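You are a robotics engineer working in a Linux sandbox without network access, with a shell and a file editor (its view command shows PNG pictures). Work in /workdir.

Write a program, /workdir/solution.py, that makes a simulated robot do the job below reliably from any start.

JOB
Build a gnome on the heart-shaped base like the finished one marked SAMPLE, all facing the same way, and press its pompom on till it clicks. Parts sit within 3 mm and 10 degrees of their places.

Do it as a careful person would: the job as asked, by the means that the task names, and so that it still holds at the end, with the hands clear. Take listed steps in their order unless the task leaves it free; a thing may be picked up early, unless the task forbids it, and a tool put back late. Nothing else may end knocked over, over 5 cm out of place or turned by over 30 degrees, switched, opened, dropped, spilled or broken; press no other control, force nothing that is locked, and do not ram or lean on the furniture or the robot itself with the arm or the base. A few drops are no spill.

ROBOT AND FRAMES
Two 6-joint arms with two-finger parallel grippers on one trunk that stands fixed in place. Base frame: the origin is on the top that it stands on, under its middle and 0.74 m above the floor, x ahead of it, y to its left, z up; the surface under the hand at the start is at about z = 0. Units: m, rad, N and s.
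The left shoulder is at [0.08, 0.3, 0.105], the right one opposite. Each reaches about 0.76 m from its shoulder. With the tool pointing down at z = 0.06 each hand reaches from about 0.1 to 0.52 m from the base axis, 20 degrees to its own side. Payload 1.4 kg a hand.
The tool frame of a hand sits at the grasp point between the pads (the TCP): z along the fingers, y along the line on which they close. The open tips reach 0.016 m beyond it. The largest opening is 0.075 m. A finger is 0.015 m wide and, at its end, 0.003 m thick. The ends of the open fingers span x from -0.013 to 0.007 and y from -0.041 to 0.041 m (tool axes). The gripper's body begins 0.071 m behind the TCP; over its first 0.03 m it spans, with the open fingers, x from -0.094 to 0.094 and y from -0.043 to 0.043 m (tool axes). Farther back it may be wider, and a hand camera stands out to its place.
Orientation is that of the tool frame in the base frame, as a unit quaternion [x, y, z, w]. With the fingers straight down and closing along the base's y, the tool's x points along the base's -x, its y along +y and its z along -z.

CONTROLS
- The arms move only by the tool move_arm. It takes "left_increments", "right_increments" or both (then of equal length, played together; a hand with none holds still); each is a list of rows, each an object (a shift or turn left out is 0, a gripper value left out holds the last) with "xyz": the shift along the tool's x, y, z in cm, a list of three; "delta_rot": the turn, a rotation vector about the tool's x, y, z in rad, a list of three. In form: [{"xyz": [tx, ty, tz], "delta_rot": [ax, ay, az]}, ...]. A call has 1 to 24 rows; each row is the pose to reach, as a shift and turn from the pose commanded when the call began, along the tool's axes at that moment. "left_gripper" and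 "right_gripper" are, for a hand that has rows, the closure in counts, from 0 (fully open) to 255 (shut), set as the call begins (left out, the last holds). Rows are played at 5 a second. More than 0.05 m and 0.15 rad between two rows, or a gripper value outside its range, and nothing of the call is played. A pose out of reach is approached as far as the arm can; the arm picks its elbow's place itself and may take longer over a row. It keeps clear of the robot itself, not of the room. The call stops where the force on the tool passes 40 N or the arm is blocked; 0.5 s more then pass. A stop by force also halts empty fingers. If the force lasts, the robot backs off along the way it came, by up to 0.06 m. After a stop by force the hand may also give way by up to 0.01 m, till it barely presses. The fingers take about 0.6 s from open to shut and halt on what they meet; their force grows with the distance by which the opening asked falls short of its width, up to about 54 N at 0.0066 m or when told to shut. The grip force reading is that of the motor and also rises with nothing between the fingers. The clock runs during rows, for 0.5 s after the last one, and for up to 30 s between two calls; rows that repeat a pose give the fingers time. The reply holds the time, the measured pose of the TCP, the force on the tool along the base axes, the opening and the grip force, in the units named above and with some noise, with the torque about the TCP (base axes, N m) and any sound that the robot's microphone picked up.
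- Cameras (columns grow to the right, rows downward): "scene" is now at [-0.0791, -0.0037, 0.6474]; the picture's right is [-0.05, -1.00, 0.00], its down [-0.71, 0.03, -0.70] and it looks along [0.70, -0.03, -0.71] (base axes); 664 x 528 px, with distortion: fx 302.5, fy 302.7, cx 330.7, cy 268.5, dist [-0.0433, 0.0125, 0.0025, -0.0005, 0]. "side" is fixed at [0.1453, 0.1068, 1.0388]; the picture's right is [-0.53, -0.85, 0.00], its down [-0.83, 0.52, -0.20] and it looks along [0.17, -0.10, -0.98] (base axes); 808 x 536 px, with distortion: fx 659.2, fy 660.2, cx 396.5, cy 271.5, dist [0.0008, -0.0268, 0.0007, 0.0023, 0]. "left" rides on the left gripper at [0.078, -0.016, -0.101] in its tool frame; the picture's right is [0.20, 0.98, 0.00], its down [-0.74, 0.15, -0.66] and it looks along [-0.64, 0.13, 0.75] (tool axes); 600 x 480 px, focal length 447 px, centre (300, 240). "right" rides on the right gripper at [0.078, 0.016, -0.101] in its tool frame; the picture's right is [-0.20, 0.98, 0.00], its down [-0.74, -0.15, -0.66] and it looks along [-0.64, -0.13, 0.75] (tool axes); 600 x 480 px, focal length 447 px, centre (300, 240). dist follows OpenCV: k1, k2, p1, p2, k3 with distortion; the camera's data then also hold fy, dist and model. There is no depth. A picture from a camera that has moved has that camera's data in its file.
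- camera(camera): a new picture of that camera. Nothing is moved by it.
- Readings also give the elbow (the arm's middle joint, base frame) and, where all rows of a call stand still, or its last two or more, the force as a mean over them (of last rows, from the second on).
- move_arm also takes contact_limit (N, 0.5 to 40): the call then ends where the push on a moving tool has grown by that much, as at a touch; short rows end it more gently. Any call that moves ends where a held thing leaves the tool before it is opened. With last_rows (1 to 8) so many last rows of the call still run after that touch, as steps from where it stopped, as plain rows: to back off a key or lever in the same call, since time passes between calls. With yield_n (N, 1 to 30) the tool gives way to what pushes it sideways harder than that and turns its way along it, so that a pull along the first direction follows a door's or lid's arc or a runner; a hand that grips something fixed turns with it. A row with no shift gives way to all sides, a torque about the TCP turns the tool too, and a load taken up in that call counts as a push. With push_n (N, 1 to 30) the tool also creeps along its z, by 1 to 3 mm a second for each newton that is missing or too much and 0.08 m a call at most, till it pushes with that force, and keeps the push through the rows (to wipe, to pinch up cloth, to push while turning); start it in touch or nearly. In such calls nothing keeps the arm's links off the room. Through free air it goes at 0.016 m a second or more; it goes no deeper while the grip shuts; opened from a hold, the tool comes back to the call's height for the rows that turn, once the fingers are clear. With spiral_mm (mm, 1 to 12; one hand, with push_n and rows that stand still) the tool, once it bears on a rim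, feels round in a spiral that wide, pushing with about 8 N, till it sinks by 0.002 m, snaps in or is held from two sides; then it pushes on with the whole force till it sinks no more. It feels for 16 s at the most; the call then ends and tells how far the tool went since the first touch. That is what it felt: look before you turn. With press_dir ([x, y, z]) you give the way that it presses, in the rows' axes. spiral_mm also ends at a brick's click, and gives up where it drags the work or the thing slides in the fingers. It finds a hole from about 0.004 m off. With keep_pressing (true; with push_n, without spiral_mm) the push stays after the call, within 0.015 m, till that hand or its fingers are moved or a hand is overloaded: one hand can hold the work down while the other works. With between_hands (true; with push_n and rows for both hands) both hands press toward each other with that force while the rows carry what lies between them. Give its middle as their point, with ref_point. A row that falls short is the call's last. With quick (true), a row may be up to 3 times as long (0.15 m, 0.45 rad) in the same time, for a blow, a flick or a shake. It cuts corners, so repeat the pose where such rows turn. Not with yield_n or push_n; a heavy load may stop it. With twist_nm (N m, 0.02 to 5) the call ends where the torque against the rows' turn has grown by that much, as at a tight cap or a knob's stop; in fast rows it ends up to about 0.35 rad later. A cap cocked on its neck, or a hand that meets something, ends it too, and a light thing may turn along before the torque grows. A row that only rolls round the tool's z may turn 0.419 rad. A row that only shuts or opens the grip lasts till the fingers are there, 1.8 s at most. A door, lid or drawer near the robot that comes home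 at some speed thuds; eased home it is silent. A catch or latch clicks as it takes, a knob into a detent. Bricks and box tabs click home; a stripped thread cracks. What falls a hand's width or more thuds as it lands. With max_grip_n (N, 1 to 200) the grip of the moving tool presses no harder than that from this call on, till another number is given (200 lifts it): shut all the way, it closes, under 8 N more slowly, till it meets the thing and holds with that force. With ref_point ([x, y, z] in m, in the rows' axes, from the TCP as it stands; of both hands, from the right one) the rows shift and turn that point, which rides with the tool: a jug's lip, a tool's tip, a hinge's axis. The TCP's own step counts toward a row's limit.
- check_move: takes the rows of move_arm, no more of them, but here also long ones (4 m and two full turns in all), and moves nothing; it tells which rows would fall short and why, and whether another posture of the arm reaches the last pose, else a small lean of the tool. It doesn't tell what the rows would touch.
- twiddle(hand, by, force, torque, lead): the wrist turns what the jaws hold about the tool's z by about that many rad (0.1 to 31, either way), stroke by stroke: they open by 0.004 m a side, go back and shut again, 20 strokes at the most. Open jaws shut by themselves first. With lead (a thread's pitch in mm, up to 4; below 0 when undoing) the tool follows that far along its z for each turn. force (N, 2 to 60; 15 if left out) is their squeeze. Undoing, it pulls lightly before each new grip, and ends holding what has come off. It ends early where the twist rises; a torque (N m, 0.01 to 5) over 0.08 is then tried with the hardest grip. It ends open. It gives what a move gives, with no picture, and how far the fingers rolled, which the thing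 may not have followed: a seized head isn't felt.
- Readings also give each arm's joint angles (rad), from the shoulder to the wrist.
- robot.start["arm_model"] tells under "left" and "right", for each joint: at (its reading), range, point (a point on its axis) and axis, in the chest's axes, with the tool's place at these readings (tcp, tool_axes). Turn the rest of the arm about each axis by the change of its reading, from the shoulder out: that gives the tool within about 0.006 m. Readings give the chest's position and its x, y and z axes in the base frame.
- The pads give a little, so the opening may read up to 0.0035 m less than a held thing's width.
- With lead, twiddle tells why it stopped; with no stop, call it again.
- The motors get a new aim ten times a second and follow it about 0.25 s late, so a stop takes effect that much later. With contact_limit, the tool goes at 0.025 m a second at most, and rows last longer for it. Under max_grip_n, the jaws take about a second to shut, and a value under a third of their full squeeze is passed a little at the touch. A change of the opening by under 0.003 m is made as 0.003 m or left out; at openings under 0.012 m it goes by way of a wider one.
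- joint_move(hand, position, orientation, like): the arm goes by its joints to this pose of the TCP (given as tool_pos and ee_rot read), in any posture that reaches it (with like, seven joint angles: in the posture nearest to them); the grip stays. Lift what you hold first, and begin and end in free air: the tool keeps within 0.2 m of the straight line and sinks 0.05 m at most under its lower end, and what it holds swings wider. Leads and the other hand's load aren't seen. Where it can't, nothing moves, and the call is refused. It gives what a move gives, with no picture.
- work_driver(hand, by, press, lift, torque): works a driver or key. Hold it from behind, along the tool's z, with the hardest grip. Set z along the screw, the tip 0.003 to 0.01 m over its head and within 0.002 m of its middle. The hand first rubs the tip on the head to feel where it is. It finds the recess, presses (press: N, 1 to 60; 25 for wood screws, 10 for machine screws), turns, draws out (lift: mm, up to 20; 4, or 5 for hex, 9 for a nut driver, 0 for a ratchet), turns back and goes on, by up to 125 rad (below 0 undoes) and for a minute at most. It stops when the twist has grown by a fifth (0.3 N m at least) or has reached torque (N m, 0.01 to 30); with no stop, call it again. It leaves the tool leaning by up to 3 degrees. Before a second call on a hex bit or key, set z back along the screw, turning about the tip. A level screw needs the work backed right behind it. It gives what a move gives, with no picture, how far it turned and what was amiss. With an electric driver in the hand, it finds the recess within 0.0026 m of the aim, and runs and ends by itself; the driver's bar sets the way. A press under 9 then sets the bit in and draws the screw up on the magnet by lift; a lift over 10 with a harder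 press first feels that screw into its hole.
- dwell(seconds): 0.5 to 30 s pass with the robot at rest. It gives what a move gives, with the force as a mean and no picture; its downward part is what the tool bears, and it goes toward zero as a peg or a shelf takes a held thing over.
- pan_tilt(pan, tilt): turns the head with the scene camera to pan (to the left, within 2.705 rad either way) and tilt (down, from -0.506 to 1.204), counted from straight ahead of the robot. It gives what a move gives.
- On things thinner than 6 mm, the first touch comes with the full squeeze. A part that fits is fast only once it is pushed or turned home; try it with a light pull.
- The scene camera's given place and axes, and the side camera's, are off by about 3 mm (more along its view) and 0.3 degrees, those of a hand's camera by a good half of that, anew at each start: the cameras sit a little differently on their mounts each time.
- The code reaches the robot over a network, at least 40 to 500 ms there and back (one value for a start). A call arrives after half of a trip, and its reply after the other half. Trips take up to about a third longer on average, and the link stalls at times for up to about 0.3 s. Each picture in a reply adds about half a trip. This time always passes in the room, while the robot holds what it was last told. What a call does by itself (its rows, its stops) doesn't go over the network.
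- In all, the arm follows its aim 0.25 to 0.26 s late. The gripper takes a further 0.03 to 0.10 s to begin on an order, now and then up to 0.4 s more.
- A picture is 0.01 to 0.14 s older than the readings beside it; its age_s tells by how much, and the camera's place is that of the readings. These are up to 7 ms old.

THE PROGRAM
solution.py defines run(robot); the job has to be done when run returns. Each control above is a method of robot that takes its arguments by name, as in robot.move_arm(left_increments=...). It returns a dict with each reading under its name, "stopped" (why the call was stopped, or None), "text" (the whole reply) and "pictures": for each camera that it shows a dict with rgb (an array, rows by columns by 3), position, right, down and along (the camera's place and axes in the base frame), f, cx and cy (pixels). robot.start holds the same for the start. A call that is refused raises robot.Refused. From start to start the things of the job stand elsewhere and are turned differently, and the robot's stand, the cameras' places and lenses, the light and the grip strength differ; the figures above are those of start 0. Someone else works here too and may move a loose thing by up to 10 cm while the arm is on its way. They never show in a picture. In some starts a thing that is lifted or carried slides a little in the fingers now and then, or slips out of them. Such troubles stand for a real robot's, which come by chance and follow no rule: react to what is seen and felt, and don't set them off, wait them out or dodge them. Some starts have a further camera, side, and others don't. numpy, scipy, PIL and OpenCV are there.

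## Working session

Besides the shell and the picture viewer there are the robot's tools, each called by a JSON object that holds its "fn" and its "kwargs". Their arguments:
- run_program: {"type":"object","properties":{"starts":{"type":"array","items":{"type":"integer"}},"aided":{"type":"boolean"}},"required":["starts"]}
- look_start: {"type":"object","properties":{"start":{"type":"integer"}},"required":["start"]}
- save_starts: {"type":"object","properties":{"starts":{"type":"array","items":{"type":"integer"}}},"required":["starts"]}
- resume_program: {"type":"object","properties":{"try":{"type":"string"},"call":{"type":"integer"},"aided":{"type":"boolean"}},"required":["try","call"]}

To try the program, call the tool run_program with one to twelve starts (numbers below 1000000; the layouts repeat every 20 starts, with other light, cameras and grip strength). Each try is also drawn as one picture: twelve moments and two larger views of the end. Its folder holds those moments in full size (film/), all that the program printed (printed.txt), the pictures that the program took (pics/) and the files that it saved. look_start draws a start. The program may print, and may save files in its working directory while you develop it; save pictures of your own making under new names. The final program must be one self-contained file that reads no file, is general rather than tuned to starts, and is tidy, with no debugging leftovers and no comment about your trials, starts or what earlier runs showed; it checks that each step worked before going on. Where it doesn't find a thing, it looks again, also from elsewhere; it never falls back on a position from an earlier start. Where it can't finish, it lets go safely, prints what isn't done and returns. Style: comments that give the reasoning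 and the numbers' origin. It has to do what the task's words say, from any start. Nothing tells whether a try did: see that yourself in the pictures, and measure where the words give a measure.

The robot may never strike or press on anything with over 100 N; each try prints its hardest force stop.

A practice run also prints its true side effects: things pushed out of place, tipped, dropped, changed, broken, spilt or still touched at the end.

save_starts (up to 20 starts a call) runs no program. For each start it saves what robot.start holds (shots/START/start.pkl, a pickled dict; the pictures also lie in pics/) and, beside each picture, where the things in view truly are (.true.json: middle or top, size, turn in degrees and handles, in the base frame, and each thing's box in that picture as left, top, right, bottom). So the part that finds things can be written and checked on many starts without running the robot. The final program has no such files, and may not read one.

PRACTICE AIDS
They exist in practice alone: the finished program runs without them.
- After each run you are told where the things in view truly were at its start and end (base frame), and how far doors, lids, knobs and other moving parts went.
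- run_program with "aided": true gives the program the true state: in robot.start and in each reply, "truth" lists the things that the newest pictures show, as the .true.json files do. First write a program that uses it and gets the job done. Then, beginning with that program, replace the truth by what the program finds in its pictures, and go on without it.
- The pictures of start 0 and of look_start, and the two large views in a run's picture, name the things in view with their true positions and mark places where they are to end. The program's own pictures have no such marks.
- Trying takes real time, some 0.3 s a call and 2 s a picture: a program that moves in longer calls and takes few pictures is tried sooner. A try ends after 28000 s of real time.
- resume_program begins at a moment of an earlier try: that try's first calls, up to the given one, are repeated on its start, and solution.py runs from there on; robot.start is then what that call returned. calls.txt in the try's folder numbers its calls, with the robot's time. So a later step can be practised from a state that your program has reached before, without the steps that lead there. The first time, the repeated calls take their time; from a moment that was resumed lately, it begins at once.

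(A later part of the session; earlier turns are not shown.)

```bash
cd /workdir && sed -n 2150,2681p solution.py
```

```text
            belief.see(picture, camera, hand + " fingers")
        leeways = {name: self.leeway(name) for name in belief.things() if name != "stray"}
        seen = belief.see_all(picture, camera, leeways, wanted)
        self.unsure -= seen
        return seen

    def view(self, hand, name):
        return View(self.latest[hand], self.belief.pose(hand + " camera"), self.belief.screens(name))

    def expect(self, hand, name):
        if name not in self.look(hand, name):
            self.lost.add(name)
            raise Trouble(f"the {hand} camera doesn't show the {name} where it should be")

    def watch(self, hand, names, focus, besides=(), others=(), near=None):
        """Bring an empty hand's camera to a view of some things, if possible one close to the posture `near`."""
        belief = self.belief
        near, room = belief.q[hand] if near is None else near, Room(belief, hand)
        views = viewpoints(belief, self.latest[hand], hand, names, focus, besides, others)
        views.sort(key=lambda view: 3 * room.sweep(view[1], near) - view[0])
        return any(self.arms.travel(hand, q, FULL_OPENING) for _, q in views[:6])

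    def look_round(self, name, focus, count, besides=()):
        """Look at a thing from one new side after another. Yields the hand whose camera has just looked."""
        belief = self.belief
        hands = sorted((hand for hand in SIDE if not belief.held(hand)), key=lambda hand: norm(focus - arm_foot(hand)))
        for _ in range(count):
            hand = next((hand for hand in hands if self.watch(hand, [name], focus, besides)), None)
            if hand is None:
                return
            self.look(hand, name)
            besides = [*besides, belief.pose(hand + " camera")[:3, 3]]
            yield hand

    def head_pictures(self):
        """Pictures from the head in one view after another, with the arms out of the way."""
        for view in HEAD_VIEWS:
            for hand in SIDE:
                self.arms.park(hand)
            if view != self.head_view:
                self.robot.pan_tilt(pan=view[0], tilt=view[1])
            picture = self.picture("scene")
            if view != self.head_view:
                self.belief.place("scene camera", None, picture.told, sigmas(4, 0.35))
            self.head_view = view
            yield picture

    def search(self, picture, camera, name):
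        """After a search in vain the colours may be farther off."""
        before = self.first_colours.get(self.head_view) if name in SEAT and camera == "scene camera" else None
        return Search(self.belief, picture, camera, name, 1.4 ** (self.vain_searches % 3), before)

    def locate(self, picture, name):
        """Find a board, the base or the sample in the head's picture: where it was, or else anywhere."""
        belief = self.belief
        if name in belief.local and belief.see(picture, "scene camera", name, NUDGE):
            return True
        T = self.search(picture, "scene camera", name).best()
        if T is None:
            return False
        for part, (board, spot) in STOCK.items():
            if board == name and name not in belief.local:
                belief.place(part, board, offset(spot), sigmas((1, 1, 0.2), (0.1, 0.1, 1)))
        belief.sight(name, "scene camera", T, sigmas((3, 3, 0.2), (0.05, 0.05, 4)))
        belief.see(picture, "scene camera", name)
        return True

    def survey(self):
        belief, missing = self.belief, FIXTURES
        for picture in self.head_pictures():
            missing = [name for name in missing if not self.locate(picture, name)]
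            if self.first_colours is None and "beard board" not in missing:
                belief.wall = find_wall(belief, picture)
                self.first_colours = {self.head_view: self.search(picture, "scene camera", "base").colours}
            if not missing:
                return
        self.vain_searches += 1
        raise Trouble(f"the {' and the '.join(missing)} can't be found")

    def acquaint(self):
        """Show each hand's camera some large things, from which the errors of its arm are first learnt."""
        for hand, names in (("left", ["beard board", "body", "shoes"]), ("right", ["hat board", "hat", "pompom"]),
                            ("right", ["sample"])):
            if self.watch(hand, names, self.belief.pose(names[0])[:3, 3] + 0.03 * UP):
                self.expect(hand, names[0])
        self.acquainted = True

    def sits(self, name):
        """Whether a part is in its place. The job allows 3 mm and 10 degrees; a ball's lean hardly shows."""
        T, centre = inv(seat_of(self.belief, name)) @ self.belief.pose(name), BALL_HEIGHT.get(name, 0) * MM * UP
        return (norm(put(T, centre) - centre) < 2.8 * MM and tilt_of(T) < (20 if name in BALL_HEIGHT else 8) * DEG
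                and (name in ROUND or abs(yaw_of(T)) < 8 * DEG))

    def review(self):
        """Look at each part that is in doubt, from a second side if need be, and find those that are lost."""
        for name in SEAT:
            if name in self.unsure - self.lost:
                focus = put(self.belief.pose(name), CORES[name][0])
                if not any(name not in self.unsure for _ in self.look_round(name, focus, 2)):
                    self.lost.add(name)
        for name in SEAT:
            if name in self.lost:
                self.find(name)

    def sightings(self, name, poses):
        """Lines of sight (from, to) along which something has a part's colour; the hands look behind things."""
        belief = self.belief
        for picture in self.head_pictures():
            search = self.search(picture, "scene camera", name)
            spots = search.blobs(poses)
            # In its stock or its place a part hardly stands out from what holds it, so those are tried in any case.
            spots[1:1] = [put(T, CORES[name][0]) for T in poses]
            yield from ((search.eye[:3, 3], spot) for spot in spots)
        for thing in FIXTURES:
            for hand in self.look_round(thing, belief.pose(thing)[:3, 3], 2):
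                yield from self.glimpse(hand, name, poses)
        for patch in BLIND_PATCHES:
            belief.place("stray", None, pose(p=patch), np.zeros(6))
            for hand in self.look_round("stray", patch, 1):
                yield from self.glimpse(hand, name, poses)

    def glimpse(self, hand, name, poses):
        """The best such line, if any, in a hand's latest picture."""
        search = self.search(self.latest[hand], hand + " camera", name)
        return [(search.eye[:3, 3], spot) for spot in search.blobs(poses)[:1]]

    def find(self, name):
        """Find a lost part, however it lies. It may also have dropped back into its stock, or into its place."""
        belief, tried = self.belief, []
        belief.remove(name)
        self.seated.discard(name)
        poses = [belief.pose(parent) @ offset(spot) for parent, spot in (STOCK[name], SEAT[name])
                 if parent in self.seated or parent in FIXTURES]
        for origin, spot in self.sightings(name, poses):
            if all(norm(spot - other) > 0.02 for other in tried):
                tried.append(spot)
                if self.identify(name, origin, spot, poses):
                    self.lost.discard(name)
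                    self.unsure.discard(name)
                    return
        self.vain_searches += 1
        raise Trouble(f"the {name} can't be found")

    def identify(self, name, origin, spot, poses, follow_up=True):
        """Look closely at something seen along a line. If it is the part, learn how it lies."""
        belief, views, glimpses = self.belief, [], []
        belief.place("stray", None, pose(p=spot - 0.012 * UP), np.zeros(6))
        for hand in self.look_round("stray", spot, 3, [origin]):
            views.append(self.view(hand, "stray"))
            glimpses += self.glimpse(hand, name, poses)
            if len(views) > 1:
                quality, fits = how_it_lies(belief, name, origin, spot, views, poses)
                # The best of so many false fits comes to 0.4. One that is only a little better needs the third view.
                if quality > (0.58 if len(views) == 2 else 0.47):
                    break
        else:
            # From afar only a bit of the part may have shown; two close views may agree on where it really is.
            agreed = [one for one, other in combinations(glimpses, 2)
                      if follow_up and norm(one[1] - other[1]) < 0.04 and norm(one[1] - spot) > 0.02]
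            return any(self.identify(name, *line, poses, False) for line in agreed[:1])
        belief.remove("stray")
        if name in ("body", "hat"):
            # They have no front to be seen, so they are taken to have turned as little as may be.
            spin = standing(0, 0, 0, yaw_of(inv(fits[-1]) @ belief.last_known[name]))
            fits = [T @ spin for T in fits]
        belief.place(name, hand + " camera", inv(views[-1].eye) @ fits[-1], sigmas(1, 2))
        belief.hang(name, None)
        belief.fallen.add(name)
        if name in SPINS:
            belief.suspect(name)
            belief.spins[name] += sum(spin_evidence(name, T, view) for T, view in zip(fits, views))
            self.decide(name)
        # A flat part's height matters to the grip, and what it lies on tells that best.
        points = put(belief.pose(name), np.vstack([piece.points for piece in belief.model(name)]))
        afloat = (points[:, 2] - ground(belief, points[:, :2])).min()
        belief.local[name] = shifted(belief.local[name], -afloat * (abs(afloat) < 0.002) * UP)
        return True

    def decide(self, name, margin=SURE):
        """Settle a part's spin if the evidence on it is clear."""
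        spin, lead = likeliest_spin(name, self.belief.spins[name])
        if lead >= margin:
            self.belief.respin(name, spin)
        return lead >= margin

    def examine(self, name):
        """Show a held part to the other hand's camera, from side after side, till its spin is clear."""
        belief, holder = self.belief, self.belief.root(name)
        watcher = OTHER[holder]
        for count in range(6):
            posture, tool = showing(belief, self.latest[watcher], name)
            if posture is None:
                break
            self.arms.meet(holder, posture, tool, FULL_OPENING)
            # The holder's own camera has always the same view.
            for hand in (watcher,) if count else (holder, watcher):
                if name in self.look(hand, name):
                    belief.spins[name] += spin_evidence(name, belief.pose(name), self.view(hand, name))
            if self.decide(name):
                break
        # What never shows lies under a finger; the likeliest spin then says so.
        if name in belief.spins:
            self.decide(name, 0)
        self.look(watcher, name)
        self.arms.park(watcher)


# ---------------------------------------------------------------- the job

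# Newtons. The parts are hard, and two pads at this squeeze bear the 25 N that the pompom may take.
GRIP_FORCE = 40


class Builder(Lookout):
    """Sets the parts in their order. After trouble it withdraws, looks everything over and goes on from there."""

    def __init__(self, robot):
        super().__init__(robot)
        # For a hand that is closing in on something or passing it on, the shift that takes it clear.
        self.ways_out = {}

    def grasp(self, name, plan, stages):
        """Close a hand on a thing, looking again at each stage of the way in."""
        belief, arms, hand = self.belief, self.arms, plan.hand
        self.ways_out[hand] = belief.pose(name)[:3, :3] @ plan.away * LIFT
        for back in stages:
            self.expect(hand, name)
            arms.glide(hand, tool_for(belief, name, plan, back))
        self.expect(hand, name)
        # A small part leaves less of the pads to spare, and so wants 0.6 mm where a large one takes 1.2 mm.
        target, within = tool_for(belief, name, plan), np.clip(plan.grip.width / 0.035, 0.6, 1.2)
        arms.settle(hand, hand, target, np.diag(1 / sigmas(within, 1.5)))
        if norm(twist_to(target, belief.pose(hand))[:3]) > 0.005:
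            raise Trouble(f"the {hand} hand can't be brought to the {name}")
        width = arms.shut(hand, GRIP_FORCE)
        # The opening may read up to 3.5 mm short.
        if abs(width - plan.grip.width) > min(0.004, 0.6 * plan.grip.width):
            self.lost.add(name)
            raise Trouble(f"the {hand} hand closed on {width / MM:.0f} mm, not on the {name}")
        del self.ways_out[hand]
        belief.hang(name, hand)
        belief.loosen(name, sigmas((0.4, 0.8, 0.4), 1))

    def take(self, name, plan):
        """Take hold of a thing where it stands or lies."""
        belief, arms, hand = self.belief, self.arms, plan.hand

        def posture(back):
            return belief.joints_for(hand, tool_for(belief, name, plan, back))

        if Room(belief, OTHER[hand], other_q=posture(LIFT)).clearance([belief.q[OTHER[hand]]])[0] < 0.06:
            arms.park(OTHER[hand])
        if self.watch(hand, [name], put(belief.pose(name), MODELS[name][0].middle), near=posture(LIFT)):
            self.expect(hand, name)
        arms.go(hand, posture(LIFT), plan.opening, [posture(0)])
        self.grasp(name, plan, (HEADROOM, 0.005))

    def release(self, name, hand, parent):
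        self.belief.hang(name, parent)
        self.arms.open(hand, opening_for(self.belief.width(hand)))
        self.arms.rise(hand, 0.03)

    def turn_base(self, yaw):
        """Turn the base by its post, sliding it on the table, as far toward a yaw as there is room for."""
        belief, arms = self.belief, self.arms
        for _ in range(5):
            turn = wrap(yaw - yaw_of(belief.pose("base")))
            plan, shift = plan_base(belief, turn) if abs(turn) > 3 * DEG else (None, None)
            if plan is None:
                return
            self.take("base", plan)
            hand, start, grip = plan.hand, belief.pose("base"), inv(belief.local["base"])
            # Drawn up by 6 mm, the soft arm takes most of the base's weight, so that it slides and doesn't tip.
            poses = sweep_of(shifted(start, 0.006 * UP), shift, plan.turn, 3 + int(abs(plan.turn) / 0.08))
            arms.follow(hand, [T @ grip for T in [poses[0], *poses]], free=False)
            self.look(hand, "base")
            level_pose = standing(*belief.pose("base")[:2, 3], -MM, yaw_of(start) + plan.turn)
            arms.glide(hand, level_pose @ inv(belief.local["base"]), 0.003, free=False)
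            self.release("base", hand, None)
            belief.stand("base", 0, sigmas((1.5, 1.5, 0.2), (0.05, 0.05, 1)))
            self.expect(hand, "base")

    def pick(self, name, plan):
        belief = self.belief
        self.take(name, plan)
        # A part that is stuck on its way down has to come right off again.
        miss = twist_to(belief.pose(name), seat_of(belief, name))
        stuck = HANDLING[name].entry + HEADROOM - miss[2] if norm(miss[:2]) < 0.008 else 0
        self.arms.rise(plan.hand, max(LIFT, stuck))
        self.expect(plan.hand, name)

    def hand_over(self, name, plan):
        belief, arms, giver = self.belief, self.arms, OTHER[plan.hand]
        arms.meet(giver, plan.meeting, inv(belief.pose(giver)) @ tool_for(belief, name, plan, RUN_IN), plan.opening)
        self.expect(giver, name)
        self.ways_out[giver] = np.zeros(3)
        self.grasp(name, plan, (LIFT, HEADROOM, 0.008))
        self.ways_out[plan.hand], self.ways_out[giver] = np.zeros(3), -RUN_IN * belief.pose(giver)[:3, 2]
        arms.open(giver, opening_for(belief.width(giver), SNUG))
        arms.shift(giver, self.ways_out[giver])
        self.ways_out.clear()
        self.expect(plan.hand, name)
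        arms.park(giver)

    def fetch(self, name):
        """Get a part into a hand by a grip that can set it, and give the plan for that."""
        belief = self.belief
        for _ in range(7):
            holder, plan = belief.root(name), plan_for(belief, name)
            # These two have their holes underneath, out of sight, so after a fall those are looked at last thing.
            if holder and plan and name in belief.fallen & {"hat", "pompom"}:
                belief.suspect(name)
            if holder and name in belief.spins:
                self.examine(name)
                plan = plan_for(belief, name)
            if holder and plan:
                return plan
            plan = plan or plan_regrip(belief, name)
            if plan is None:
                break
            if holder:
                self.hand_over(name, plan)
            else:
                self.pick(name, plan)
        # It is laid down if it is held, and found anew; and every posture gets another chance.
        self.lost.add(name)
        belief.barred.clear()
        raise Trouble(f"no grip reaches the {name} and its place")

    def inspect(self, name, hand):
        """Look with both hands' cameras at a part and the thing that takes it."""
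        wanted = {name, SEAT[name][0]}
        missing = wanted - self.look(hand, *wanted) - self.look(OTHER[hand], *wanted)
        if missing:
            self.lost |= missing & {name}
            self.unsure |= missing & self.seated
            raise Trouble(f"neither hand's camera shows the {' and the '.join(missing)}")

    def enter(self, name, hand, place):
        """Bring a part's hole over its post, or its peg over its hole, and feel whether it goes in.

        The stroke is made by the shoulder alone: that is nearly upright, and the only line that the arm keeps exactly.
        """
        belief, arms = self.belief, self.arms
        entry, play, _ = HANDLING[name]

        def sunk():
            return twist_to(place(entry), belief.pose(name))[2]

        # After a failure it is tried round about, in case the pictures mislead a little.
        for aside in np.vstack([[0, 0], [0, 0], circle(0.6, corners=6)[[0, 3, 1, 4, 2, 5]], circle(1.2, corners=6)]):
            for again in range(5):
                stroke = belief.joint_effects(hand, name)[:, 1]
                gauge = np.diag(1 / np.r_[0.5 * np.array(play), sigmas(2, 1.3)[2:]]) @ both(place(0)[:3, :3].T)
                gauge[:2, 2] -= gauge[:2, :2] @ stroke[:2] / stroke[2]
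                hover = nudged(place(entry) @ pose(p=[*(aside * play), 0]), stroke / stroke[2] * 0.004)
                if again and abs(gauge @ twist_to(hover, belief.pose(name))).max() < 1.3:
                    break
                arms.settle(hand, name, hover, gauge)
                self.inspect(name, hand)
            if abs(gauge @ twist_to(hover, belief.pose(name))).max() > 6:
                raise Trouble(f"the {name} can't be brought over its place")
            start = belief.q[hand]
            # Where it lands on the rim instead, the millimetres too many press with some 0.6 N each.
            for depth in (0.0055, 0.009):
                if sunk() < 0.003:
                    arms.nudge(hand, (sunk() - depth) / stroke[2] * np.eye(6)[1], free=False)
            belief.loosen("base", sigmas((0.2, 0.2, 0), (0, 0, 0.2)))
            belief.loosen(name, sigmas(0.1, 0.2))
            self.inspect(name, hand)
            if sunk() > 0.002:
                return
            arms.nudge(hand, (start - belief.q[hand]) * np.eye(6)[1])
        if name in ROUND:
            belief.suspect(name)
        raise Trouble(f"the {name} doesn't go in")

    def insert(self, name, plan):
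        """Set a held part in its place, while the other hand's camera watches from the side."""
        belief, arms, hand, entry = self.belief, self.arms, plan.hand, HANDLING[name].entry

        def place(height):
            return shifted(seat_of(belief, name, plan.turn), height * UP)

        def tool(height):
            return place(height) @ inv(belief.local[name])

        def miss(height):
            return twist_to(belief.pose(name), place(height))

        low, arms.clicked = belief.joints_for(hand, tool(0)), False
        arms.go(hand, belief.joints_for(hand, tool(entry + HEADROOM)), then=[low])
        hovering = belief.supposing(postures={hand: belief.joints_for(hand, tool(entry))})
        own_eye = hovering.pose(hand + " camera")[:3, 3]
        if not self.watch(OTHER[hand], [name, SEAT[name][0]], place(entry)[:3, 3], [own_eye], [low]):
            belief.barred.append((hand, low))
            raise Trouble(f"the {OTHER[hand]} hand can't watch the {name} being set")
        self.inspect(name, hand)
        arms.glide(hand, tool(entry + 0.007), 0.006)
        self.inspect(name, hand)
        self.enter(name, hand, place)
        drop = lowest_release(Room(belief, hand, touching=[name], loaded=False), tool(0), entry) or 0
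        while miss(drop)[2] > 0.002:
            before = miss(drop)[2]
            arms.glide(hand, tool(drop + max(0, before - 0.025)), 0.006, free=before > 0.025)
            if before - miss(drop)[2] < min(0.5 * before, 0.008):
                break
        belief.loosen("base", sigmas((1, 1, 0), (0, 0, 1)))
        self.inspect(name, hand)
        if name == "pompom":
            self.press(hand)
        self.release(name, hand, "base")
        belief.place(name, "base", inv(belief.pose("base")) @ place(0), sigmas((0.3, 0.3, 0.2), (0.3, 0.3, 2)))
        belief.loosen("base", sigmas((1, 1, 0), (0, 0, 1)))
        self.seated.add(name)
        self.inspect(name, hand)
        if name != "pompom" and not self.sits(name):
            self.seated.remove(name)
            raise Trouble(f"the {name} hasn't gone home")

    def press(self, hand):
        """Press the pompom on, harder step by step, till it clicks. Such a fit takes 5 to 25 N."""
        arms, start = self.arms, self.belief.q[hand]
        for force in range(4, 36, 3):
            if not arms.clicked:
                arms.bear(hand, "pompom", start, force)
        arms.bear(hand, "pompom", start, 0)
        if not arms.clicked:
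            raise Trouble("the pompom doesn't click")

    def lay_down(self, hand):
        """Let go of a part just over a free spot of the table."""
        name, T = self.belief.held(hand), free_spot(self.belief, hand)
        self.arms.go(hand, self.belief.joints_for(hand, shifted(T, LIFT * UP)))
        self.arms.glide(hand, T, free=False)
        self.release(name, hand, None)
        self.lost.add(name)

    def withdraw(self):
        """After trouble: keep a part that is still held, let go of all else, and go back out and up."""
        belief, arms, passing = self.belief, self.arms, len(self.ways_out) > 1
        for hand in SIDE:
            name = belief.held(hand)
            if name == "base":
                belief.hang(name, None)
                belief.stand(name, 0, NUDGE)
            elif name == "pompom" and arms.clicked:
                belief.hang(name, "base")
                self.seated.add(name)
            elif name and arms.shut(hand, GRIP_FORCE) < 0.002:
                # It may have upset other parts in its fall.
                belief.remove(name)
                self.lost.add(name)
                self.unsure |= set(SEAT) - (self.seated - UNTHREADED)
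            if not belief.held(hand) and belief.opening[hand] < 0.07:
                arms.open(hand, opening_for(belief.width(hand), SNUG))
            if hand in self.ways_out:
                arms.shift(hand, self.ways_out.pop(hand))
        # The arm with more room goes first, and so makes room for the other.
        for hand in sorted(SIDE, key=lambda hand: -Room(belief, hand).clearance([belief.q[hand]])[0]):
            if not (passing or arms.is_parked(hand)):
                arms.rise(hand, headroom(belief, hand), 0.015)
                arms.travel(hand, parked(hand))

    def work(self):
        """Go on with the job from wherever it stands."""
        belief = self.belief
        self.withdraw()
        belief.remove("stray")
        self.survey()
        if not self.acquainted:
            self.acquaint()
        # The survey has found the fixtures anew, and a pompom that has clicked is fast.
        self.lost -= {*FIXTURES, *self.seated & {"pompom"}}
        for hand in SIDE:
            if belief.held(hand) in self.lost:
                self.lay_down(hand)
        self.review()
        for name in SEAT:
            if name not in self.seated and name != "pompom" and not belief.root(name) and self.sits(name):
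                belief.hang(name, "base")
                self.seated.add(name)
            if name not in self.seated:
                early = {belief.held(hand) for hand in SIDE} - {None, name}
                if early:
                    self.lost |= early
                    raise Trouble(f"the {name} has to be set before the {' and the '.join(early)}")
                if "hat" not in self.seated:
                    self.turn_base(best_yaw(belief, name))
                self.insert(name, self.fetch(name))
        # The parts that the post doesn't hold are checked once more.
        self.unsure |= UNTHREADED
        self.review()
        loose = {name for name in UNTHREADED if not self.sits(name)}
        self.seated = self.seated - UNTHREADED | UNTHREADED - loose
        if loose:
            raise Trouble(f"the {' and the '.join(loose)} must be set again")
        for hand in SIDE:
            self.arms.park(hand)

    def build(self):
        """Work till the gnome is done, or till eight troubles have come with no part gained. Gives the last trouble."""
        troubles = []
        while troubles.count(len(self.seated)) < 8 and len(troubles) < 30:
            try:
                return self.work()
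            # Whatever has gone wrong, a refused call too, the cure is the same: withdraw and look again.
            except Exception as trouble:
                troubles.append(len(self.seated))
                last = trouble
        return last

    def leave(self):
        """Lay down what is still held and take the hands away, as far as each of those steps works."""
        with suppress(Exception):
            self.withdraw()
        for hand in SIDE:
            with suppress(Exception):
                if self.belief.held(hand):
                    self.lay_down(hand)
                self.arms.park(hand)


def run(robot):
    builder = Builder(robot)
    trouble = builder.build()
    if trouble is None:
        print("The gnome is built and its pompom has clicked.")
    else:
        builder.leave()
        missing = [name for name in SEAT if name not in builder.seated]
        print(f"Stopped because {trouble}. Not done: {', '.join(missing) or 'the last check'}.")
```

```bash
cd /workdir && cat src/75_arms.py; sed -n 1,32p src/84_lookout.py
```

```text
# ---------------------------------------------------------------- moving

# Newton metres for each radian that a joint is off its command, as the wrist's force reading shows.
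STIFFNESS = np.array([80, 80, 80, 40, 10, 10])


class Trouble(Exception):
    """A step did not work. The things are looked over again before the next try."""


class Lag:
    """How far each joint stays behind its command: by its sag, and by its friction in the way it last went.

    Both grow with the lever of the weight on the joint; the numbers are fitted to the joints' readings.
    A small Kalman filter per joint follows the rest: an offset that wanders, and a factor on the friction.
    """

    FRICTION = np.array([3.7, 3, 10, 6.8, 4.7, 6.3]) * 1e-3
    FRICTION_PER_LEVER = np.array([0, 39, 0, 22, 105, 0]) * 1e-3
    SAG_PER_LEVER = np.array([0, -9.5, -7, -45, -65, 0]) * 1e-3
    WANDER = np.array([2, 2.5, 3.5, 4, 2.5, 2.5]) * 1e-3

    def __init__(self, hand):
        self.hand, self.way, self.values = hand, np.zeros(6), np.c_[np.zeros(6), np.ones(6)]
        self.P = np.array([np.diag([wander, 0.15]) ** 2 for wander in self.WANDER])

    def friction(self, q):
        return self.FRICTION + self.FRICTION_PER_LEVER * abs(weight_levers(self.hand, q))

    def rates(self, q):
        return np.c_[np.ones(6), self.way * self.friction(q)]

    def lead(self, q):
        return self.SAG_PER_LEVER * weight_levers(self.hand, q) + (self.rates(q) * self.values).sum(1)

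    def turn(self, q, step):
        """A joint that turns back has to cross its friction; the command does that at three times the pace."""
        self.way = (self.way + 3 * step / self.friction(q)).clip(-1, 1)

    def learn(self, q, miss, went):
        self.P[:, 0, 0] += self.WANDER ** 2 * min(1, 0.12 + 4 * norm(went))
        PH = np.einsum("jab,jb->ja", self.P, self.rates(q)) * (abs(self.way) > 0.9)[:, None]
        # Each move lands some 3.5 mrad off by chance.
        gain = PH / ((PH * self.rates(q)).sum(1) + 0.0035 ** 2)[:, None]
        # A joint that has not stirred was short by more than it shows.
        miss = miss + 0.003 * self.way * (abs(went) < 0.001)
        self.values = (self.values + gain * miss.clip(-0.015, 0.015)[:, None]).clip([-0.03, 0.5], [0.03, 1.8])
        self.P = self.P - gain[:, :, None] * PH[:, None, :]


class Arms:
    """Moves the arms through joint postures, and tells the belief what they read.

    `goal` is the posture meant. `command` runs ahead of it by the lag; rows count from there.
    """

    def __init__(self, robot, belief):
        self.robot, self.belief, self.reply = robot, belief, robot.start
        self.goal, self.command = dict(belief.q), dict(belief.q)
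        self.lag, self.clicked = {hand: Lag(hand) for hand in SIDE}, False

    def call(self, hand, commands, options):
        back = inv(forward(hand, self.command[hand]))
        rows = [{"xyz": (100 * row[:3, 3]).tolist(), "delta_rot": turn_of(row[:3, :3]).tolist()}
                for row in (back @ forward(hand, q) for q in commands)]
        self.reply = self.robot.move_arm(**{hand + "_increments": rows}, **options)
        self.command[hand], self.belief.opening[hand] = commands[-1], self.reply[hand + "_gripper_width"]
        self.clicked |= any(sound in str(self.reply.get("heard")) for sound in ("snap", "click"))
        # An arm at rest creeps toward its command, by millimetres in a minute.
        self.belief.moved(OTHER[hand], [read_joints(self.reply, OTHER[hand])])
        return read_joints(self.reply, hand)

    def play(self, hand, postures, way=None, free=True, **options):
        """Go through postures and come to rest. What a `free` tool then misses by is due to the lag.

        `way` says which way each joint is to push; at 0 its friction holds it.
        """
        lag, start, commands = self.lag[hand], self.belief.q[hand], [self.command[hand]]
        for q in [*postures, postures[-1]]:
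            lag.turn(q, q - self.goal[hand])
            self.goal[hand], lag.way = q, lag.way if way is None else way
            # A row may be 0.05 m and 0.15 rad long.
            step = twist_to(forward(hand, q + lag.lead(q)), forward(hand, commands[-1]))
            count = 1 + int(max(norm(step[:3]) / 0.045, norm(step[3:]) / 0.135))
            commands += list(np.linspace(commands[-1], q + lag.lead(q), count + 1)[1:])
        for first in range(1, len(commands), 24):
            q = self.call(hand, commands[first:first + 24], options)
            if self.reply["stopped"]:
                # After a stop the robot counts from where the arm is.
                self.give_up(hand, q, q, f"was stopped: {self.reply['stopped']}")
            if "out of reach" in self.reply["text"]:
                # A hand that carries something has the right of way; otherwise its own aim is given up.
                if "other arm" in self.reply["text"] and self.belief.held(hand):
                    self.belief.barred.append((OTHER[hand], self.belief.q[OTHER[hand]]))
                else:
                    self.belief.barred.append((hand, postures[-1]))
                # The robot then counts from the nearest pose that it could command.
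                self.give_up(hand, q, q + lag.lead(q), "can't reach its aim")
            if free and self.is_held_up(hand, q):
                q = self.call(hand, commands[first - 1:first + 24][-2::-1], {})
                self.give_up(hand, q, self.command[hand], "met something")
        self.belief.moved(hand, np.array(postures) + q - postures[-1])
        if free:
            lag.learn(q, self.goal[hand] - q, q - start)
            self.goal[hand] = q

    def is_held_up(self, hand, q):
        """Whether an arm is farther from its command than a wrongly reckoned lag, of 0.03 rad at most, leaves it."""
        meant = self.command[hand] - self.lag[hand].lead(q)
        miss = twist_to(forward(hand, q), forward(hand, meant))
        return abs(q - meant).max() > 0.06 and abs(miss / sigmas(15, 4)).max() > 1

    def give_up(self, hand, q, command, why):
        self.belief.moved(hand, [q])
        self.goal[hand], self.command[hand] = q, command
        self.lag[hand].way = np.zeros(6)
        self.lag[hand].P[:, 0, 0] += 0.005 ** 2
        raise Trouble(f"the {hand} arm {why}")

    def eased(self, hand, start, end, pace=0.04):
        """Rows along a straight line in joint space, starting and ending slowly."""
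        poses = [forward(hand, q) for q in np.linspace(start, end, 9)]
        steps = 8 * np.array([twist_to(b, a) for a, b in zip(poses, poses[1:])])
        count = 1 + int(np.pi / 2 * max(norm(steps[:, :3], 1).max() / pace, norm(steps[:, 3:], 1).max() / (2.6 * pace)))
        return [start + (end - start) * (1 - np.cos(np.pi * (k + 1) / count)) / 2 for k in range(count)]

    def travel(self, hand, goal, opening=None, wanted=0.012):
        """Go to a posture by a way that is clear of everything; False if there is none."""
        way = Room(self.belief, hand, opening).route(goal, wanted)
        if way is None:
            return False
        rows = []
        for q in way:
            rows += self.eased(hand, rows[-1] if rows else self.belief.q[hand], q)
        self.play(hand, rows, **({} if opening is None else {hand + "_gripper": self.counts(opening)}))
        return True

    def go(self, hand, q, opening=None, then=()):
        """Travel to a posture. The other arm is parked if it is in the way of that or of the postures `then`."""
        belief, other = self.belief, OTHER[hand]
        room = min(Room(belief, other, other_q=later).clearance([belief.q[other]])[0] for later in (q, *then))
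        if room < 0.015 or not self.travel(hand, q, opening):
            self.travel(other, parked(other))
            if not (self.travel(hand, q, opening) or self.travel(hand, q, opening, wanted=0.004)):
                belief.barred.append((hand, q))
                raise Trouble(f"the {hand} arm has no clear way")

    def is_parked(self, hand):
        return abs(self.belief.q[hand] - parked(hand)).max() < 0.05

    def park(self, hand):
        if not self.is_parked(hand):
            self.go(hand, parked(hand))

    def meet(self, holder, posture, T, opening):
        """Bring one arm to a posture, and then the other hand to a pose that is given in the first one's tool frame."""
        hand = OTHER[holder]
        self.park(hand)
        self.go(holder, posture)
        if not self.travel(hand, self.belief.joints_for(hand, self.belief.pose(holder) @ T), opening):
            self.belief.barred.append((holder, posture))
            raise Trouble(f"the {hand} hand has no clear way to the {holder} one")

    def follow(self, hand, poses, free=True):
        """Take the tool through true poses."""
        postures = [self.belief.joints_for(hand, T) for T in poses]
        self.play(hand, [q.clip(JOINT_MIN + 0.015, JOINT_MAX - 0.015) for q in postures], free=free)

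    def glide(self, hand, T, pace=0.01, free=True):
        """Take the tool in a straight line from its goal to a pose."""
        start = self.belief.tool_at(hand, self.goal[hand])
        twist = twist_to(T, start)
        count = 1 + int(max(norm(twist[:3]), 0.1 * norm(twist[3:])) / pace)
        self.follow(hand, [nudged(start, twist * (k + 1) / count) for k in range(count)], free)

    def shift(self, hand, way, pace=0.01):
        self.glide(hand, shifted(self.belief.tool_at(hand, self.goal[hand]), way), pace)

    def rise(self, hand, height, pace=0.01):
        self.shift(hand, height * UP, pace)

    def nudge(self, hand, step, free=True):
        """Turn some joints a little. The others are left to their friction, which holds them dead still."""
        count = 1 + int(abs(step).max() / 0.008)
        self.play(hand, [self.belief.q[hand] + step * (k + 1) / count for k in range(count)], np.sign(step), free)

    def settle(self, hand, frame, target, gauge, tries=10):
        """Bring the tool, or the part that it holds, so near a pose that `gauge` times its miss is within 1.

        Each joint that turns lands a few mrad off, so only those turn that are needed and scatter least.
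        """
        belief, friction = self.belief, self.lag[hand].friction(self.belief.q[hand])
        # The more friction a joint has, the farther it jumps when it breaks loose.
        scatter = friction / friction.mean()
        for attempt in range(tries + 1):
            miss = gauge @ twist_to(target, belief.pose(frame))
            if abs(miss).max() < 1 or attempt == tries:
                return abs(miss).max() < 1
            rates, options = gauge @ belief.joint_effects(hand, frame), []
            for chosen in product((0, 1), repeat=6):
                step = np.linalg.lstsq(rates * chosen, miss, rcond=1e-9)[0] * chosen
                if abs(miss - rates @ step).max() < 0.75 and abs(step).max() < 0.2:
                    options.append((norm(rates * chosen * scatter) + 30 * norm(step), chosen, step))
            if not options:
                return False
            self.nudge(hand, min(options)[2])

    def bear(self, hand, frame, start, force):
        """Push down from the posture `start`, through the origin of a held part, with a force in newtons.

        A soft joint gives way by its torque over its stiffness. Commanding just that keeps the push upright.
        """
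        torques = -force * self.belief.joint_effects(hand, frame)[2]
        rows = np.linspace(self.goal[hand], start + torques / STIFFNESS, 4)[1:]
        self.play(hand, rows, np.clip(torques / 0.3, -1, 1), free=False)

    @staticmethod
    def counts(opening):
        return int(np.clip(round(255 * (1 - opening / FULL_OPENING)), 0, 255))

    def open(self, hand, opening):
        self.play(hand, [self.belief.q[hand]] * 3, np.zeros(6), False, **{hand + "_gripper": self.counts(opening)})

    def shut(self, hand, force):
        """Shut the jaws, which takes them up to 2 s, and give the width between them."""
        self.play(hand, [self.belief.q[hand]] * 8, np.zeros(6), False, max_grip_n=force, **{hand + "_gripper": 255})
        return self.belief.opening[hand]


# ---------------------------------------------------------------- looking

# How far a thing may be off without notice: sliding in the fingers, standing free, or seated.
SLIDE = sigmas(3, 5)
NUDGE = sigmas((4, 4, 0.1), (0.05, 0.05, 4))
RATTLE = sigmas((0.4, 0.4, 4), (1, 1, 2))
# Pan and tilt of the head. The first view holds the whole table; the others are for looking again.
HEAD_VIEWS = ((-0.08, 0.9), (-0.5, 0.95), (0.35, 0.95), (0, 1.15), (-0.1, 0.7))
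# Where the parked arms hide the table from the head.
BLIND_PATCHES = np.array([(0.2, -0.56, 0), (0.08, -0.56, 0), (0.35, -0.58, 0), (0.2, 0.44, 0)])


class Lookout:
    """Keeps the belief true by the cameras, and finds what is not where it was."""

    def __init__(self, robot):
        self.robot, self.belief = robot, Belief(robot.start)
        self.arms = Arms(robot, self.belief)
        self.latest = {hand: Picture(robot.start["pictures"][hand]) for hand in SIDE}
        self.head_view, self.first_colours, self.acquainted, self.vain_searches = None, None, False, 0
        # Parts that are in place, that have yet to be seen again, and that were not where they should be.
        self.seated, self.unsure, self.lost = set(), set(SEAT), set()

    def picture(self, camera):
        return Picture(self.robot.camera(camera=camera)["pictures"][camera])

    def leeway(self, name):
        if name in self.seated:
            return RATTLE
        return SLIDE if self.belief.parent[name] in SIDE or name in self.belief.fallen else NUDGE

    def look(self, hand, *wanted):
```

```bash
cd /workdir && cat dev/mk.py dev/hook.py dev/s_on.py dev/final.py dev/lg.sh dev/ev.sh dev/p.py; sed -n 1,40p dev/off.py
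```

```text
# mk.py [run call] [extra.py]: build solution.py with the harness
import sys,glob,pickle,base64
a=sys.argv[1:]; s=''.join(open(f).read() for f in sorted(glob.glob('src/[0-8]*.py')))+open('dev/hook.py').read()
if a and a[0][0].isdigit():
    D=pickle.load(open(glob.glob(f'runs/{a[0]}*/dbg.pkl')[0],'rb')); s+=f'STATE={base64.b64encode(D["ckpt"][int(a[1])])!r}; CALL0={a[1]}\n'; a=a[2:]
for f in a: s+=open(f).read()
open('solution.py','w').write(s); compile(s,'s','exec')
# ---- development harness
import pickle, traceback, time, base64, zlib
np.set_printoptions(precision=1,suppress=True,linewidth=200,floatmode='fixed')
NAMES={'base':'gnome base','shoes':'gnome shoe block','body':'gnome body','beard':'gnome beard','nose':'gnome nose','hat':'gnome hat','stake':'heart stake','pompom':'pink pompom','sample':'sample gnome','beard board':'beard board','hat board':'hat board'}
class Spy:
    def __init__(s,robot): s.r=robot; s.start=robot.start; s.Refused=robot.Refused; s.n=CALL0; s.last=None; s.pic=None; s.t=0
    def __getattr__(s,k):
        def f(**a):
            s.n+=1; r=getattr(s.r,k)(**a); s.last=r; s.t=r.get('clock',s.t)
            if k=='move_arm': MOVES.append((s.n,a,{x:y for x,y in r.items() if x not in('pictures','truth','text')}))
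            if k=='camera': PICS.append(s.n); s.pic=(s.n,{x:y for x,y in r['pictures'][a['camera']].items() if x!='rgb'},r.get('truth'))
            if 'out of reach' in r.get('text',''): say('!! stop',[l[-150:] for l in r['text'].split('\n') if 'reach' in l])
            if r.get('stopped') or r.get('heard'): say('!!',r.get('stopped') or '',r.get('heard') or '')
            return r
        return f
MOVES=[]; LOOKS=[]; PICS=[]; LINES=[]; SEEN=[]; CALL0=0; STATE=None; CKPT={}; DEPTH=[0]
def say(*a): LINES.append('%3d %4.0f '%(SPY.n,SPY.t)+' '.join(str(x) for x in a))
_absorb=Belief.absorb; _see=Belief.see
def absorb(s,H,m,n): s._m=m; _absorb(s,H,m,n)
def see(s,pic,cam,name,moved_by=None):
    s._m=None; s._w=0; r=_see(s,pic,cam,name,moved_by); m=s._m; w=s._w; del s._m,s._w
    s.__dict__.setdefault('_seen',[]).append(f"{name.replace(' fingers','F').replace(' board','B')}:"+(f'{m.quality:.2f}/{m.count}/{m.surprise:.0f}'+(f'!{w:.1f}' if w else '') if r else 'X')); NSEE[0]+=1
    return r
NSEE=[0]; BEFORE=[None]
def seen(B):
    o=B.__dict__.pop('_seen',[]); o+=['(retried)']*(NSEE[0]>len(o)); NSEE[0]=0; return o
_loosen=Belief.loosen
def loosen(s,n,sg):
    if n in s.local and hasattr(s,'_w'): s._w=sg[0]*1000
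    _loosen(s,n,sg)
Belief.loosen=loosen; Belief.absorb=absorb; Belief.see=see
def snap(b): return dict(belief=copy(b.belief).__dict__,goal=b.arms.goal,command=b.arms.command,lag={h:l.__dict__ for h,l in b.arms.lag.items()},rest={k:v for k,v in b.__dict__.items() if k not in('robot','belief','arms','latest','picture','first_colours')})
def held_miss(b):
    B=b.belief; o=''
    for n in SEAT:
        if n in B.local and B.parent[n] in SIDE and SEAT[n][0] in B.local:
            S=seat_of(B,n); e=twist_to(B.pose(n),S)
            if norm(e[:2])<.02: o+=f' [{n} xy {(S[:3,:3].T@e[:3])[:2]*1000} z {e[2]*1000:.1f} (entry{(e[2]-HANDLING[n].entry)*1000:+.1f}) rot {S[:3,:3].T@e[3:]/DEG}]'
    return o
def wrapm(cls,name,before=None,after=None):
    f=getattr(cls,name)
    def g(s,*a,**k):
        if before: before(s,*a,**k)
        r=f(s,*a,**k)
        if after: after(s,r,*a,**k)
        return r
    setattr(cls,name,g)
def logged(b,cam):
    B=b.belief; LOOKS.append(dict(n=SPY.pic[0],data=SPY.pic[1],truth=SPY.pic[2],cam=cam,eye=B.pose(cam+' camera'),poses={n:B.pose(n) for n in B.things()+['left fingers','right fingers']},opening=dict(B.opening),q=dict(B.q)))
def b_look(b,hand,*w): BEFORE[0]=pickle.dumps(('look',w,[],snap(b)))
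def a_look(b,r,hand,*w):
    logged(b,hand); S=seen(b.belief); say('look',hand[0],'MISSING' if set(w)-r-{'stray'} and len(w)==1 else '',*S,held_miss(b))
    if set(w)-r or SPY.n<14 or any(x in ' '.join(S) for x in(':X','!2','!4','!3','retried')): LOOKS[-1]['before']=zlib.compress(BEFORE[0])
def a_survey(b,r,*a): logged(b,'scene'); say('survey','wall %.3f'%b.belief.wall,*seen(b.belief),' '.join('%s:%d,%d,%d/%d'%(n.replace(' board','B'),*np.round(b.belief.pose(n)[:3,3]*1000),round(yaw_of(b.belief.pose(n))/DEG)) for n in b.belief.things()))
def a_send(A,r,hand,postures,way=None,free=True,**o):
    MOVES[-1][2].update(goal=postures[-1],way=way,lag=A.lag[hand].values.copy()); B=A.belief; e=twist_to(forward(hand,B.q[hand]),forward(hand,postures[-1]))
    MOVES[-1][2].update(off=twist_to(forward(hand,B.q[hand]),forward(hand,A.command[hand])),free=free)
    say('  move',hand[0],len(postures) if way is None else ''.join('-.+'[int(w)+1] for w in way),'at',np.round(B.pose(hand)[:3,3]*1000).astype(int),'err',e[:3]*1000,'F',A.reply[hand+'_wrist_force'],'w %.1f'%(B.opening[hand]*1000),held_miss(BUILDER))
def told(b,name,plan):
    R=plan.grip.pose[:3,:3]; W=b.belief.pose(name)[:3,:3]@R
    return '%s %s cost %.1f w %.0f az %.0f pitch %.0f (world pitch %.0f) turn %s'%(name,plan.hand,plan.cost,plan.grip.width*1000,wrap(np.arctan2(R[1,2],R[0,2])-np.pi/2)/DEG,np.arccos(-R[2,2])/DEG,np.arccos(-W[2,2])/DEG,plan.turn and round(plan.turn/DEG))
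def truth_of(name):
    for t in (lambda x:x.get('things',[]) if isinstance(x,dict) else x or [])(SPY.pic[2]):
        if t.get('name')==NAMES[name]: return t
def versus(b,name):
    t=truth_of(name); B=b.belief; o=''
    if name in B.local:
        T=B.pose(name); P=np.vstack([p.points for p in MODELS[name]]); o='at %s tilt %.0f yaw %.0f'%(np.round(put(T,(P.min(0)+P.max(0))/2)*1000).astype(int),tilt_of(T)/DEG,yaw_of(T)/DEG)+' SPIN?'*(name in B.spins)
    return o+(' true %s tilt %s'%(np.round(np.array(t['centre'])*1000).astype(int),t['tilt']) if t else '')
def ckpt(tag):
    def f(b,name=None,*a): CKPT[SPY.n]=zlib.compress(pickle.dumps((tag,name,[],snap(b)))); say('== CKPT',tag,name)
    return f
def b_ident(b,name,origin,spot,poses,*a):
    if SPY.pic[1]['f']<400: logged(b,'scene')
    t=truth_of(name); say('== identify',name,np.round(spot*1000).astype(int),t and t['centre'])
_hil=how_it_lies; _ls=likeliest_spin
def how_it_lies(B,name,o,spot,views,poses):
    t=time.time(); r=_hil(B,name,o,spot,views,poses); say('== lies q %.2f %.0fs'%(r[0],time.time()-t)); LOOKS[-1]['poses'][name]=r[1][-1]; LOOKS[-1]['lies']=(o,spot,poses,r); return r
def likeliest_spin(name,ev): r=_ls(name,ev); say('== spin margin %.1f best %.1f turn %.0f'%(r[1],ev.max(),norm(turn_of(r[0][:3,:3]))/DEG)); return r
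wrapm(Builder,'look',b_look,a_look); wrapm(Builder,'survey',after=a_survey); wrapm(Arms,'play',after=a_send)
wrapm(Builder,'take',before=lambda b,n,p:say('== take',told(b,n,p))); wrapm(Builder,'hand_over',before=lambda b,n,p:(ckpt('handover')(b,n),say('== hand over',told(b,n,p))),after=lambda b,r,n,p:say('== handed',versus(b,n)))
wrapm(Builder,'identify',b_ident,lambda b,r,n,*a:say('== identified',r,versus(b,n))); wrapm(Builder,'examine',ckpt('examine'),lambda b,r,n:say('== examined',versus(b,n)))
wrapm(Builder,'insert',before=ckpt('insert'),after=lambda b,r,n,p:say('== set',n)); wrapm(Builder,'fetch',before=ckpt('fetch')); wrapm(Builder,'find',before=ckpt('find')); wrapm(Builder,'lay_down',before=lambda b,h:say('== lay down',h))
_ti=Trouble.__init__
def ti(s,*a): _ti(s,*a); say('TROUBLE',*a)
Trouble.__init__=ti
_work=Builder.work
def work(b):
    try: return _work(b)
    except Trouble: raise
    except Exception: say('Traceback',tb()); raise
Builder.work=work
def tb(): return ' | '.join(l.strip() for l in traceback.format_exc().split('\n') if '^' not in l and '~' not in l and 'in g' not in l and 'r=f(' not in l)[-500:]
def restore(blob):
    tag,name,a,S=pickle.loads(zlib.decompress(base64.b64decode(blob))); b=Builder.__new__(Builder); b.robot=SPY
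    b.belief=Belief.__new__(Belief); b.belief.views={}; b.belief.wall=.6; b.belief.barred=[]; b.belief.fallen=set(); b.belief.last_known={n:np.eye(4) for n in SEAT}; b.belief.spins={}; b.belief.__dict__.update(S['belief']); b.arms=Arms.__new__(Arms); b.arms.__dict__.update(robot=SPY,belief=b.belief,reply=SPY.start,goal=S['goal'],command=S['command'],lag={h:Lag(h) for h in SIDE}); [b.arms.lag[h].__dict__.update(S['lag'][h] if 'hand' in S['lag'][h] else dict(way=S['lag'][h]['way'])) for h in SIDE]
    b.__dict__.update(dict(vain_searches=0,first_colours={},unsure=set(),ways_out={}),**S['rest']); b.arms.clicked=False; v=Picture(dict(rgb=np.zeros((480,600,3),np.uint8),f=447,cx=300,cy=240,right=[1,0,0],down=[0,1,0],along=[0,0,1],position=[0,0,0])); b.latest=dict(left=v,right=v)
    return b,tag,name,a
def script(b,tag,name,a):
    r=b.build(); say('== END',r)
    if r: b.leave()
def run(robot):
    global SPY,BUILDER
    SPY=Spy(robot); np.seterr(all='ignore')
    try:
        if STATE: BUILDER,*rest=restore(STATE)
        else: BUILDER,rest=Builder(SPY),(None,None,None)
        script(BUILDER,*rest)
    except Exception: say('Traceback',' | '.join(l.strip() for l in traceback.format_exc().split('\n') if '^' not in l and '~' not in l and 'in g' not in l and 'r=f(' not in l)[-500:])
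    finally:
        open('log.txt','w').write('\n'.join(LINES)+'\n'); pickle.dump(dict(moves=MOVES,start={x:y for x,y in robot.start.items() if x not in('pictures','truth','text')},pics=PICS,looks=LOOKS,ckpt=CKPT),open('dbg.pkl','wb'))
        print('\n'.join(l for l in LINES if 'TROUBLE' in l or 'Traceback' in l or 'END' in l or 'stopped' in l)[-700:])
def script(b,tag,name,a):
    b.build((lambda: b.insert(name,a[0])) if tag=='insert' else (lambda: None))
import glob
s=''.join(open(f).read() for f in sorted(glob.glob('src/*.py'))); compile(s,'s','exec'); open('solution.py','w').write(s)
#!/bin/bash
# lg.sh run from to [grep -v pattern]: compact log
awk -v a=$2 -v b=$3 '$1>=a && $1<=b' runs/$1*/log.txt | grep -v "${4:-@@}" | sed 's/ w [0-9.]* //; s/F \[[^]]*\]//; s/err \[[^]]*\]//; s/rightF:[^ ]* //;s/leftF:[^ ]* //; s/ z [0-9.-]* / /; s/ at \[[^]]*\]//; s/[a-z]*B:[^ ]* //g; s/sample:[^ ]* //; s/:0\./:./g; s/  */ /g; s/\[ /[/g' | cut -c1-150
#!/bin/bash
# ev.sh run [from] : events
for d in runs/$1*; do echo "# $d"; awk -v a=${2:-0} '$1>=a' $d/log.txt | grep '==\|TROUBLE\|!! stop\|Traceback\|MISSING' | grep -v 'CKPT insert\|CKPT fetch' | sed 's/== //; s/  */ /g; s/\[ /[/g; s/rightF:[^ ]* //;s/leftF:[^ ]* //' | cut -c1-${W:-130}; done
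import re
def sub(f,a,b,n=1):
    s=open(f).read(); assert s.count(a)>=1,(f,a); assert n==0 or s.count(a)==n,(f,a,s.count(a)); open(f,'w').write(s.replace(a,b))
def between(f,a,b,new):
    s=open(f).read(); i=s.index(a); j=s.index(b,i) if b else len(s); open(f,'w').write(s[:i]+new+s[j:])
# offline access to checkpoints
exec(open('dev/shape2.py').read())
exec(open('dev/hook.py').read())
np.set_printoptions(precision=2,suppress=True,linewidth=170)
class _S: start=None; n=0; t=0
SPY=_S()
def state(run,call):
    global BUILDER
    D=pickle.load(open(glob.glob(f'runs/{run}*/dbg.pkl')[0],'rb')); r=restore(base64.b64encode(D['ckpt'][call])); BUILDER=r[0]; return r
```

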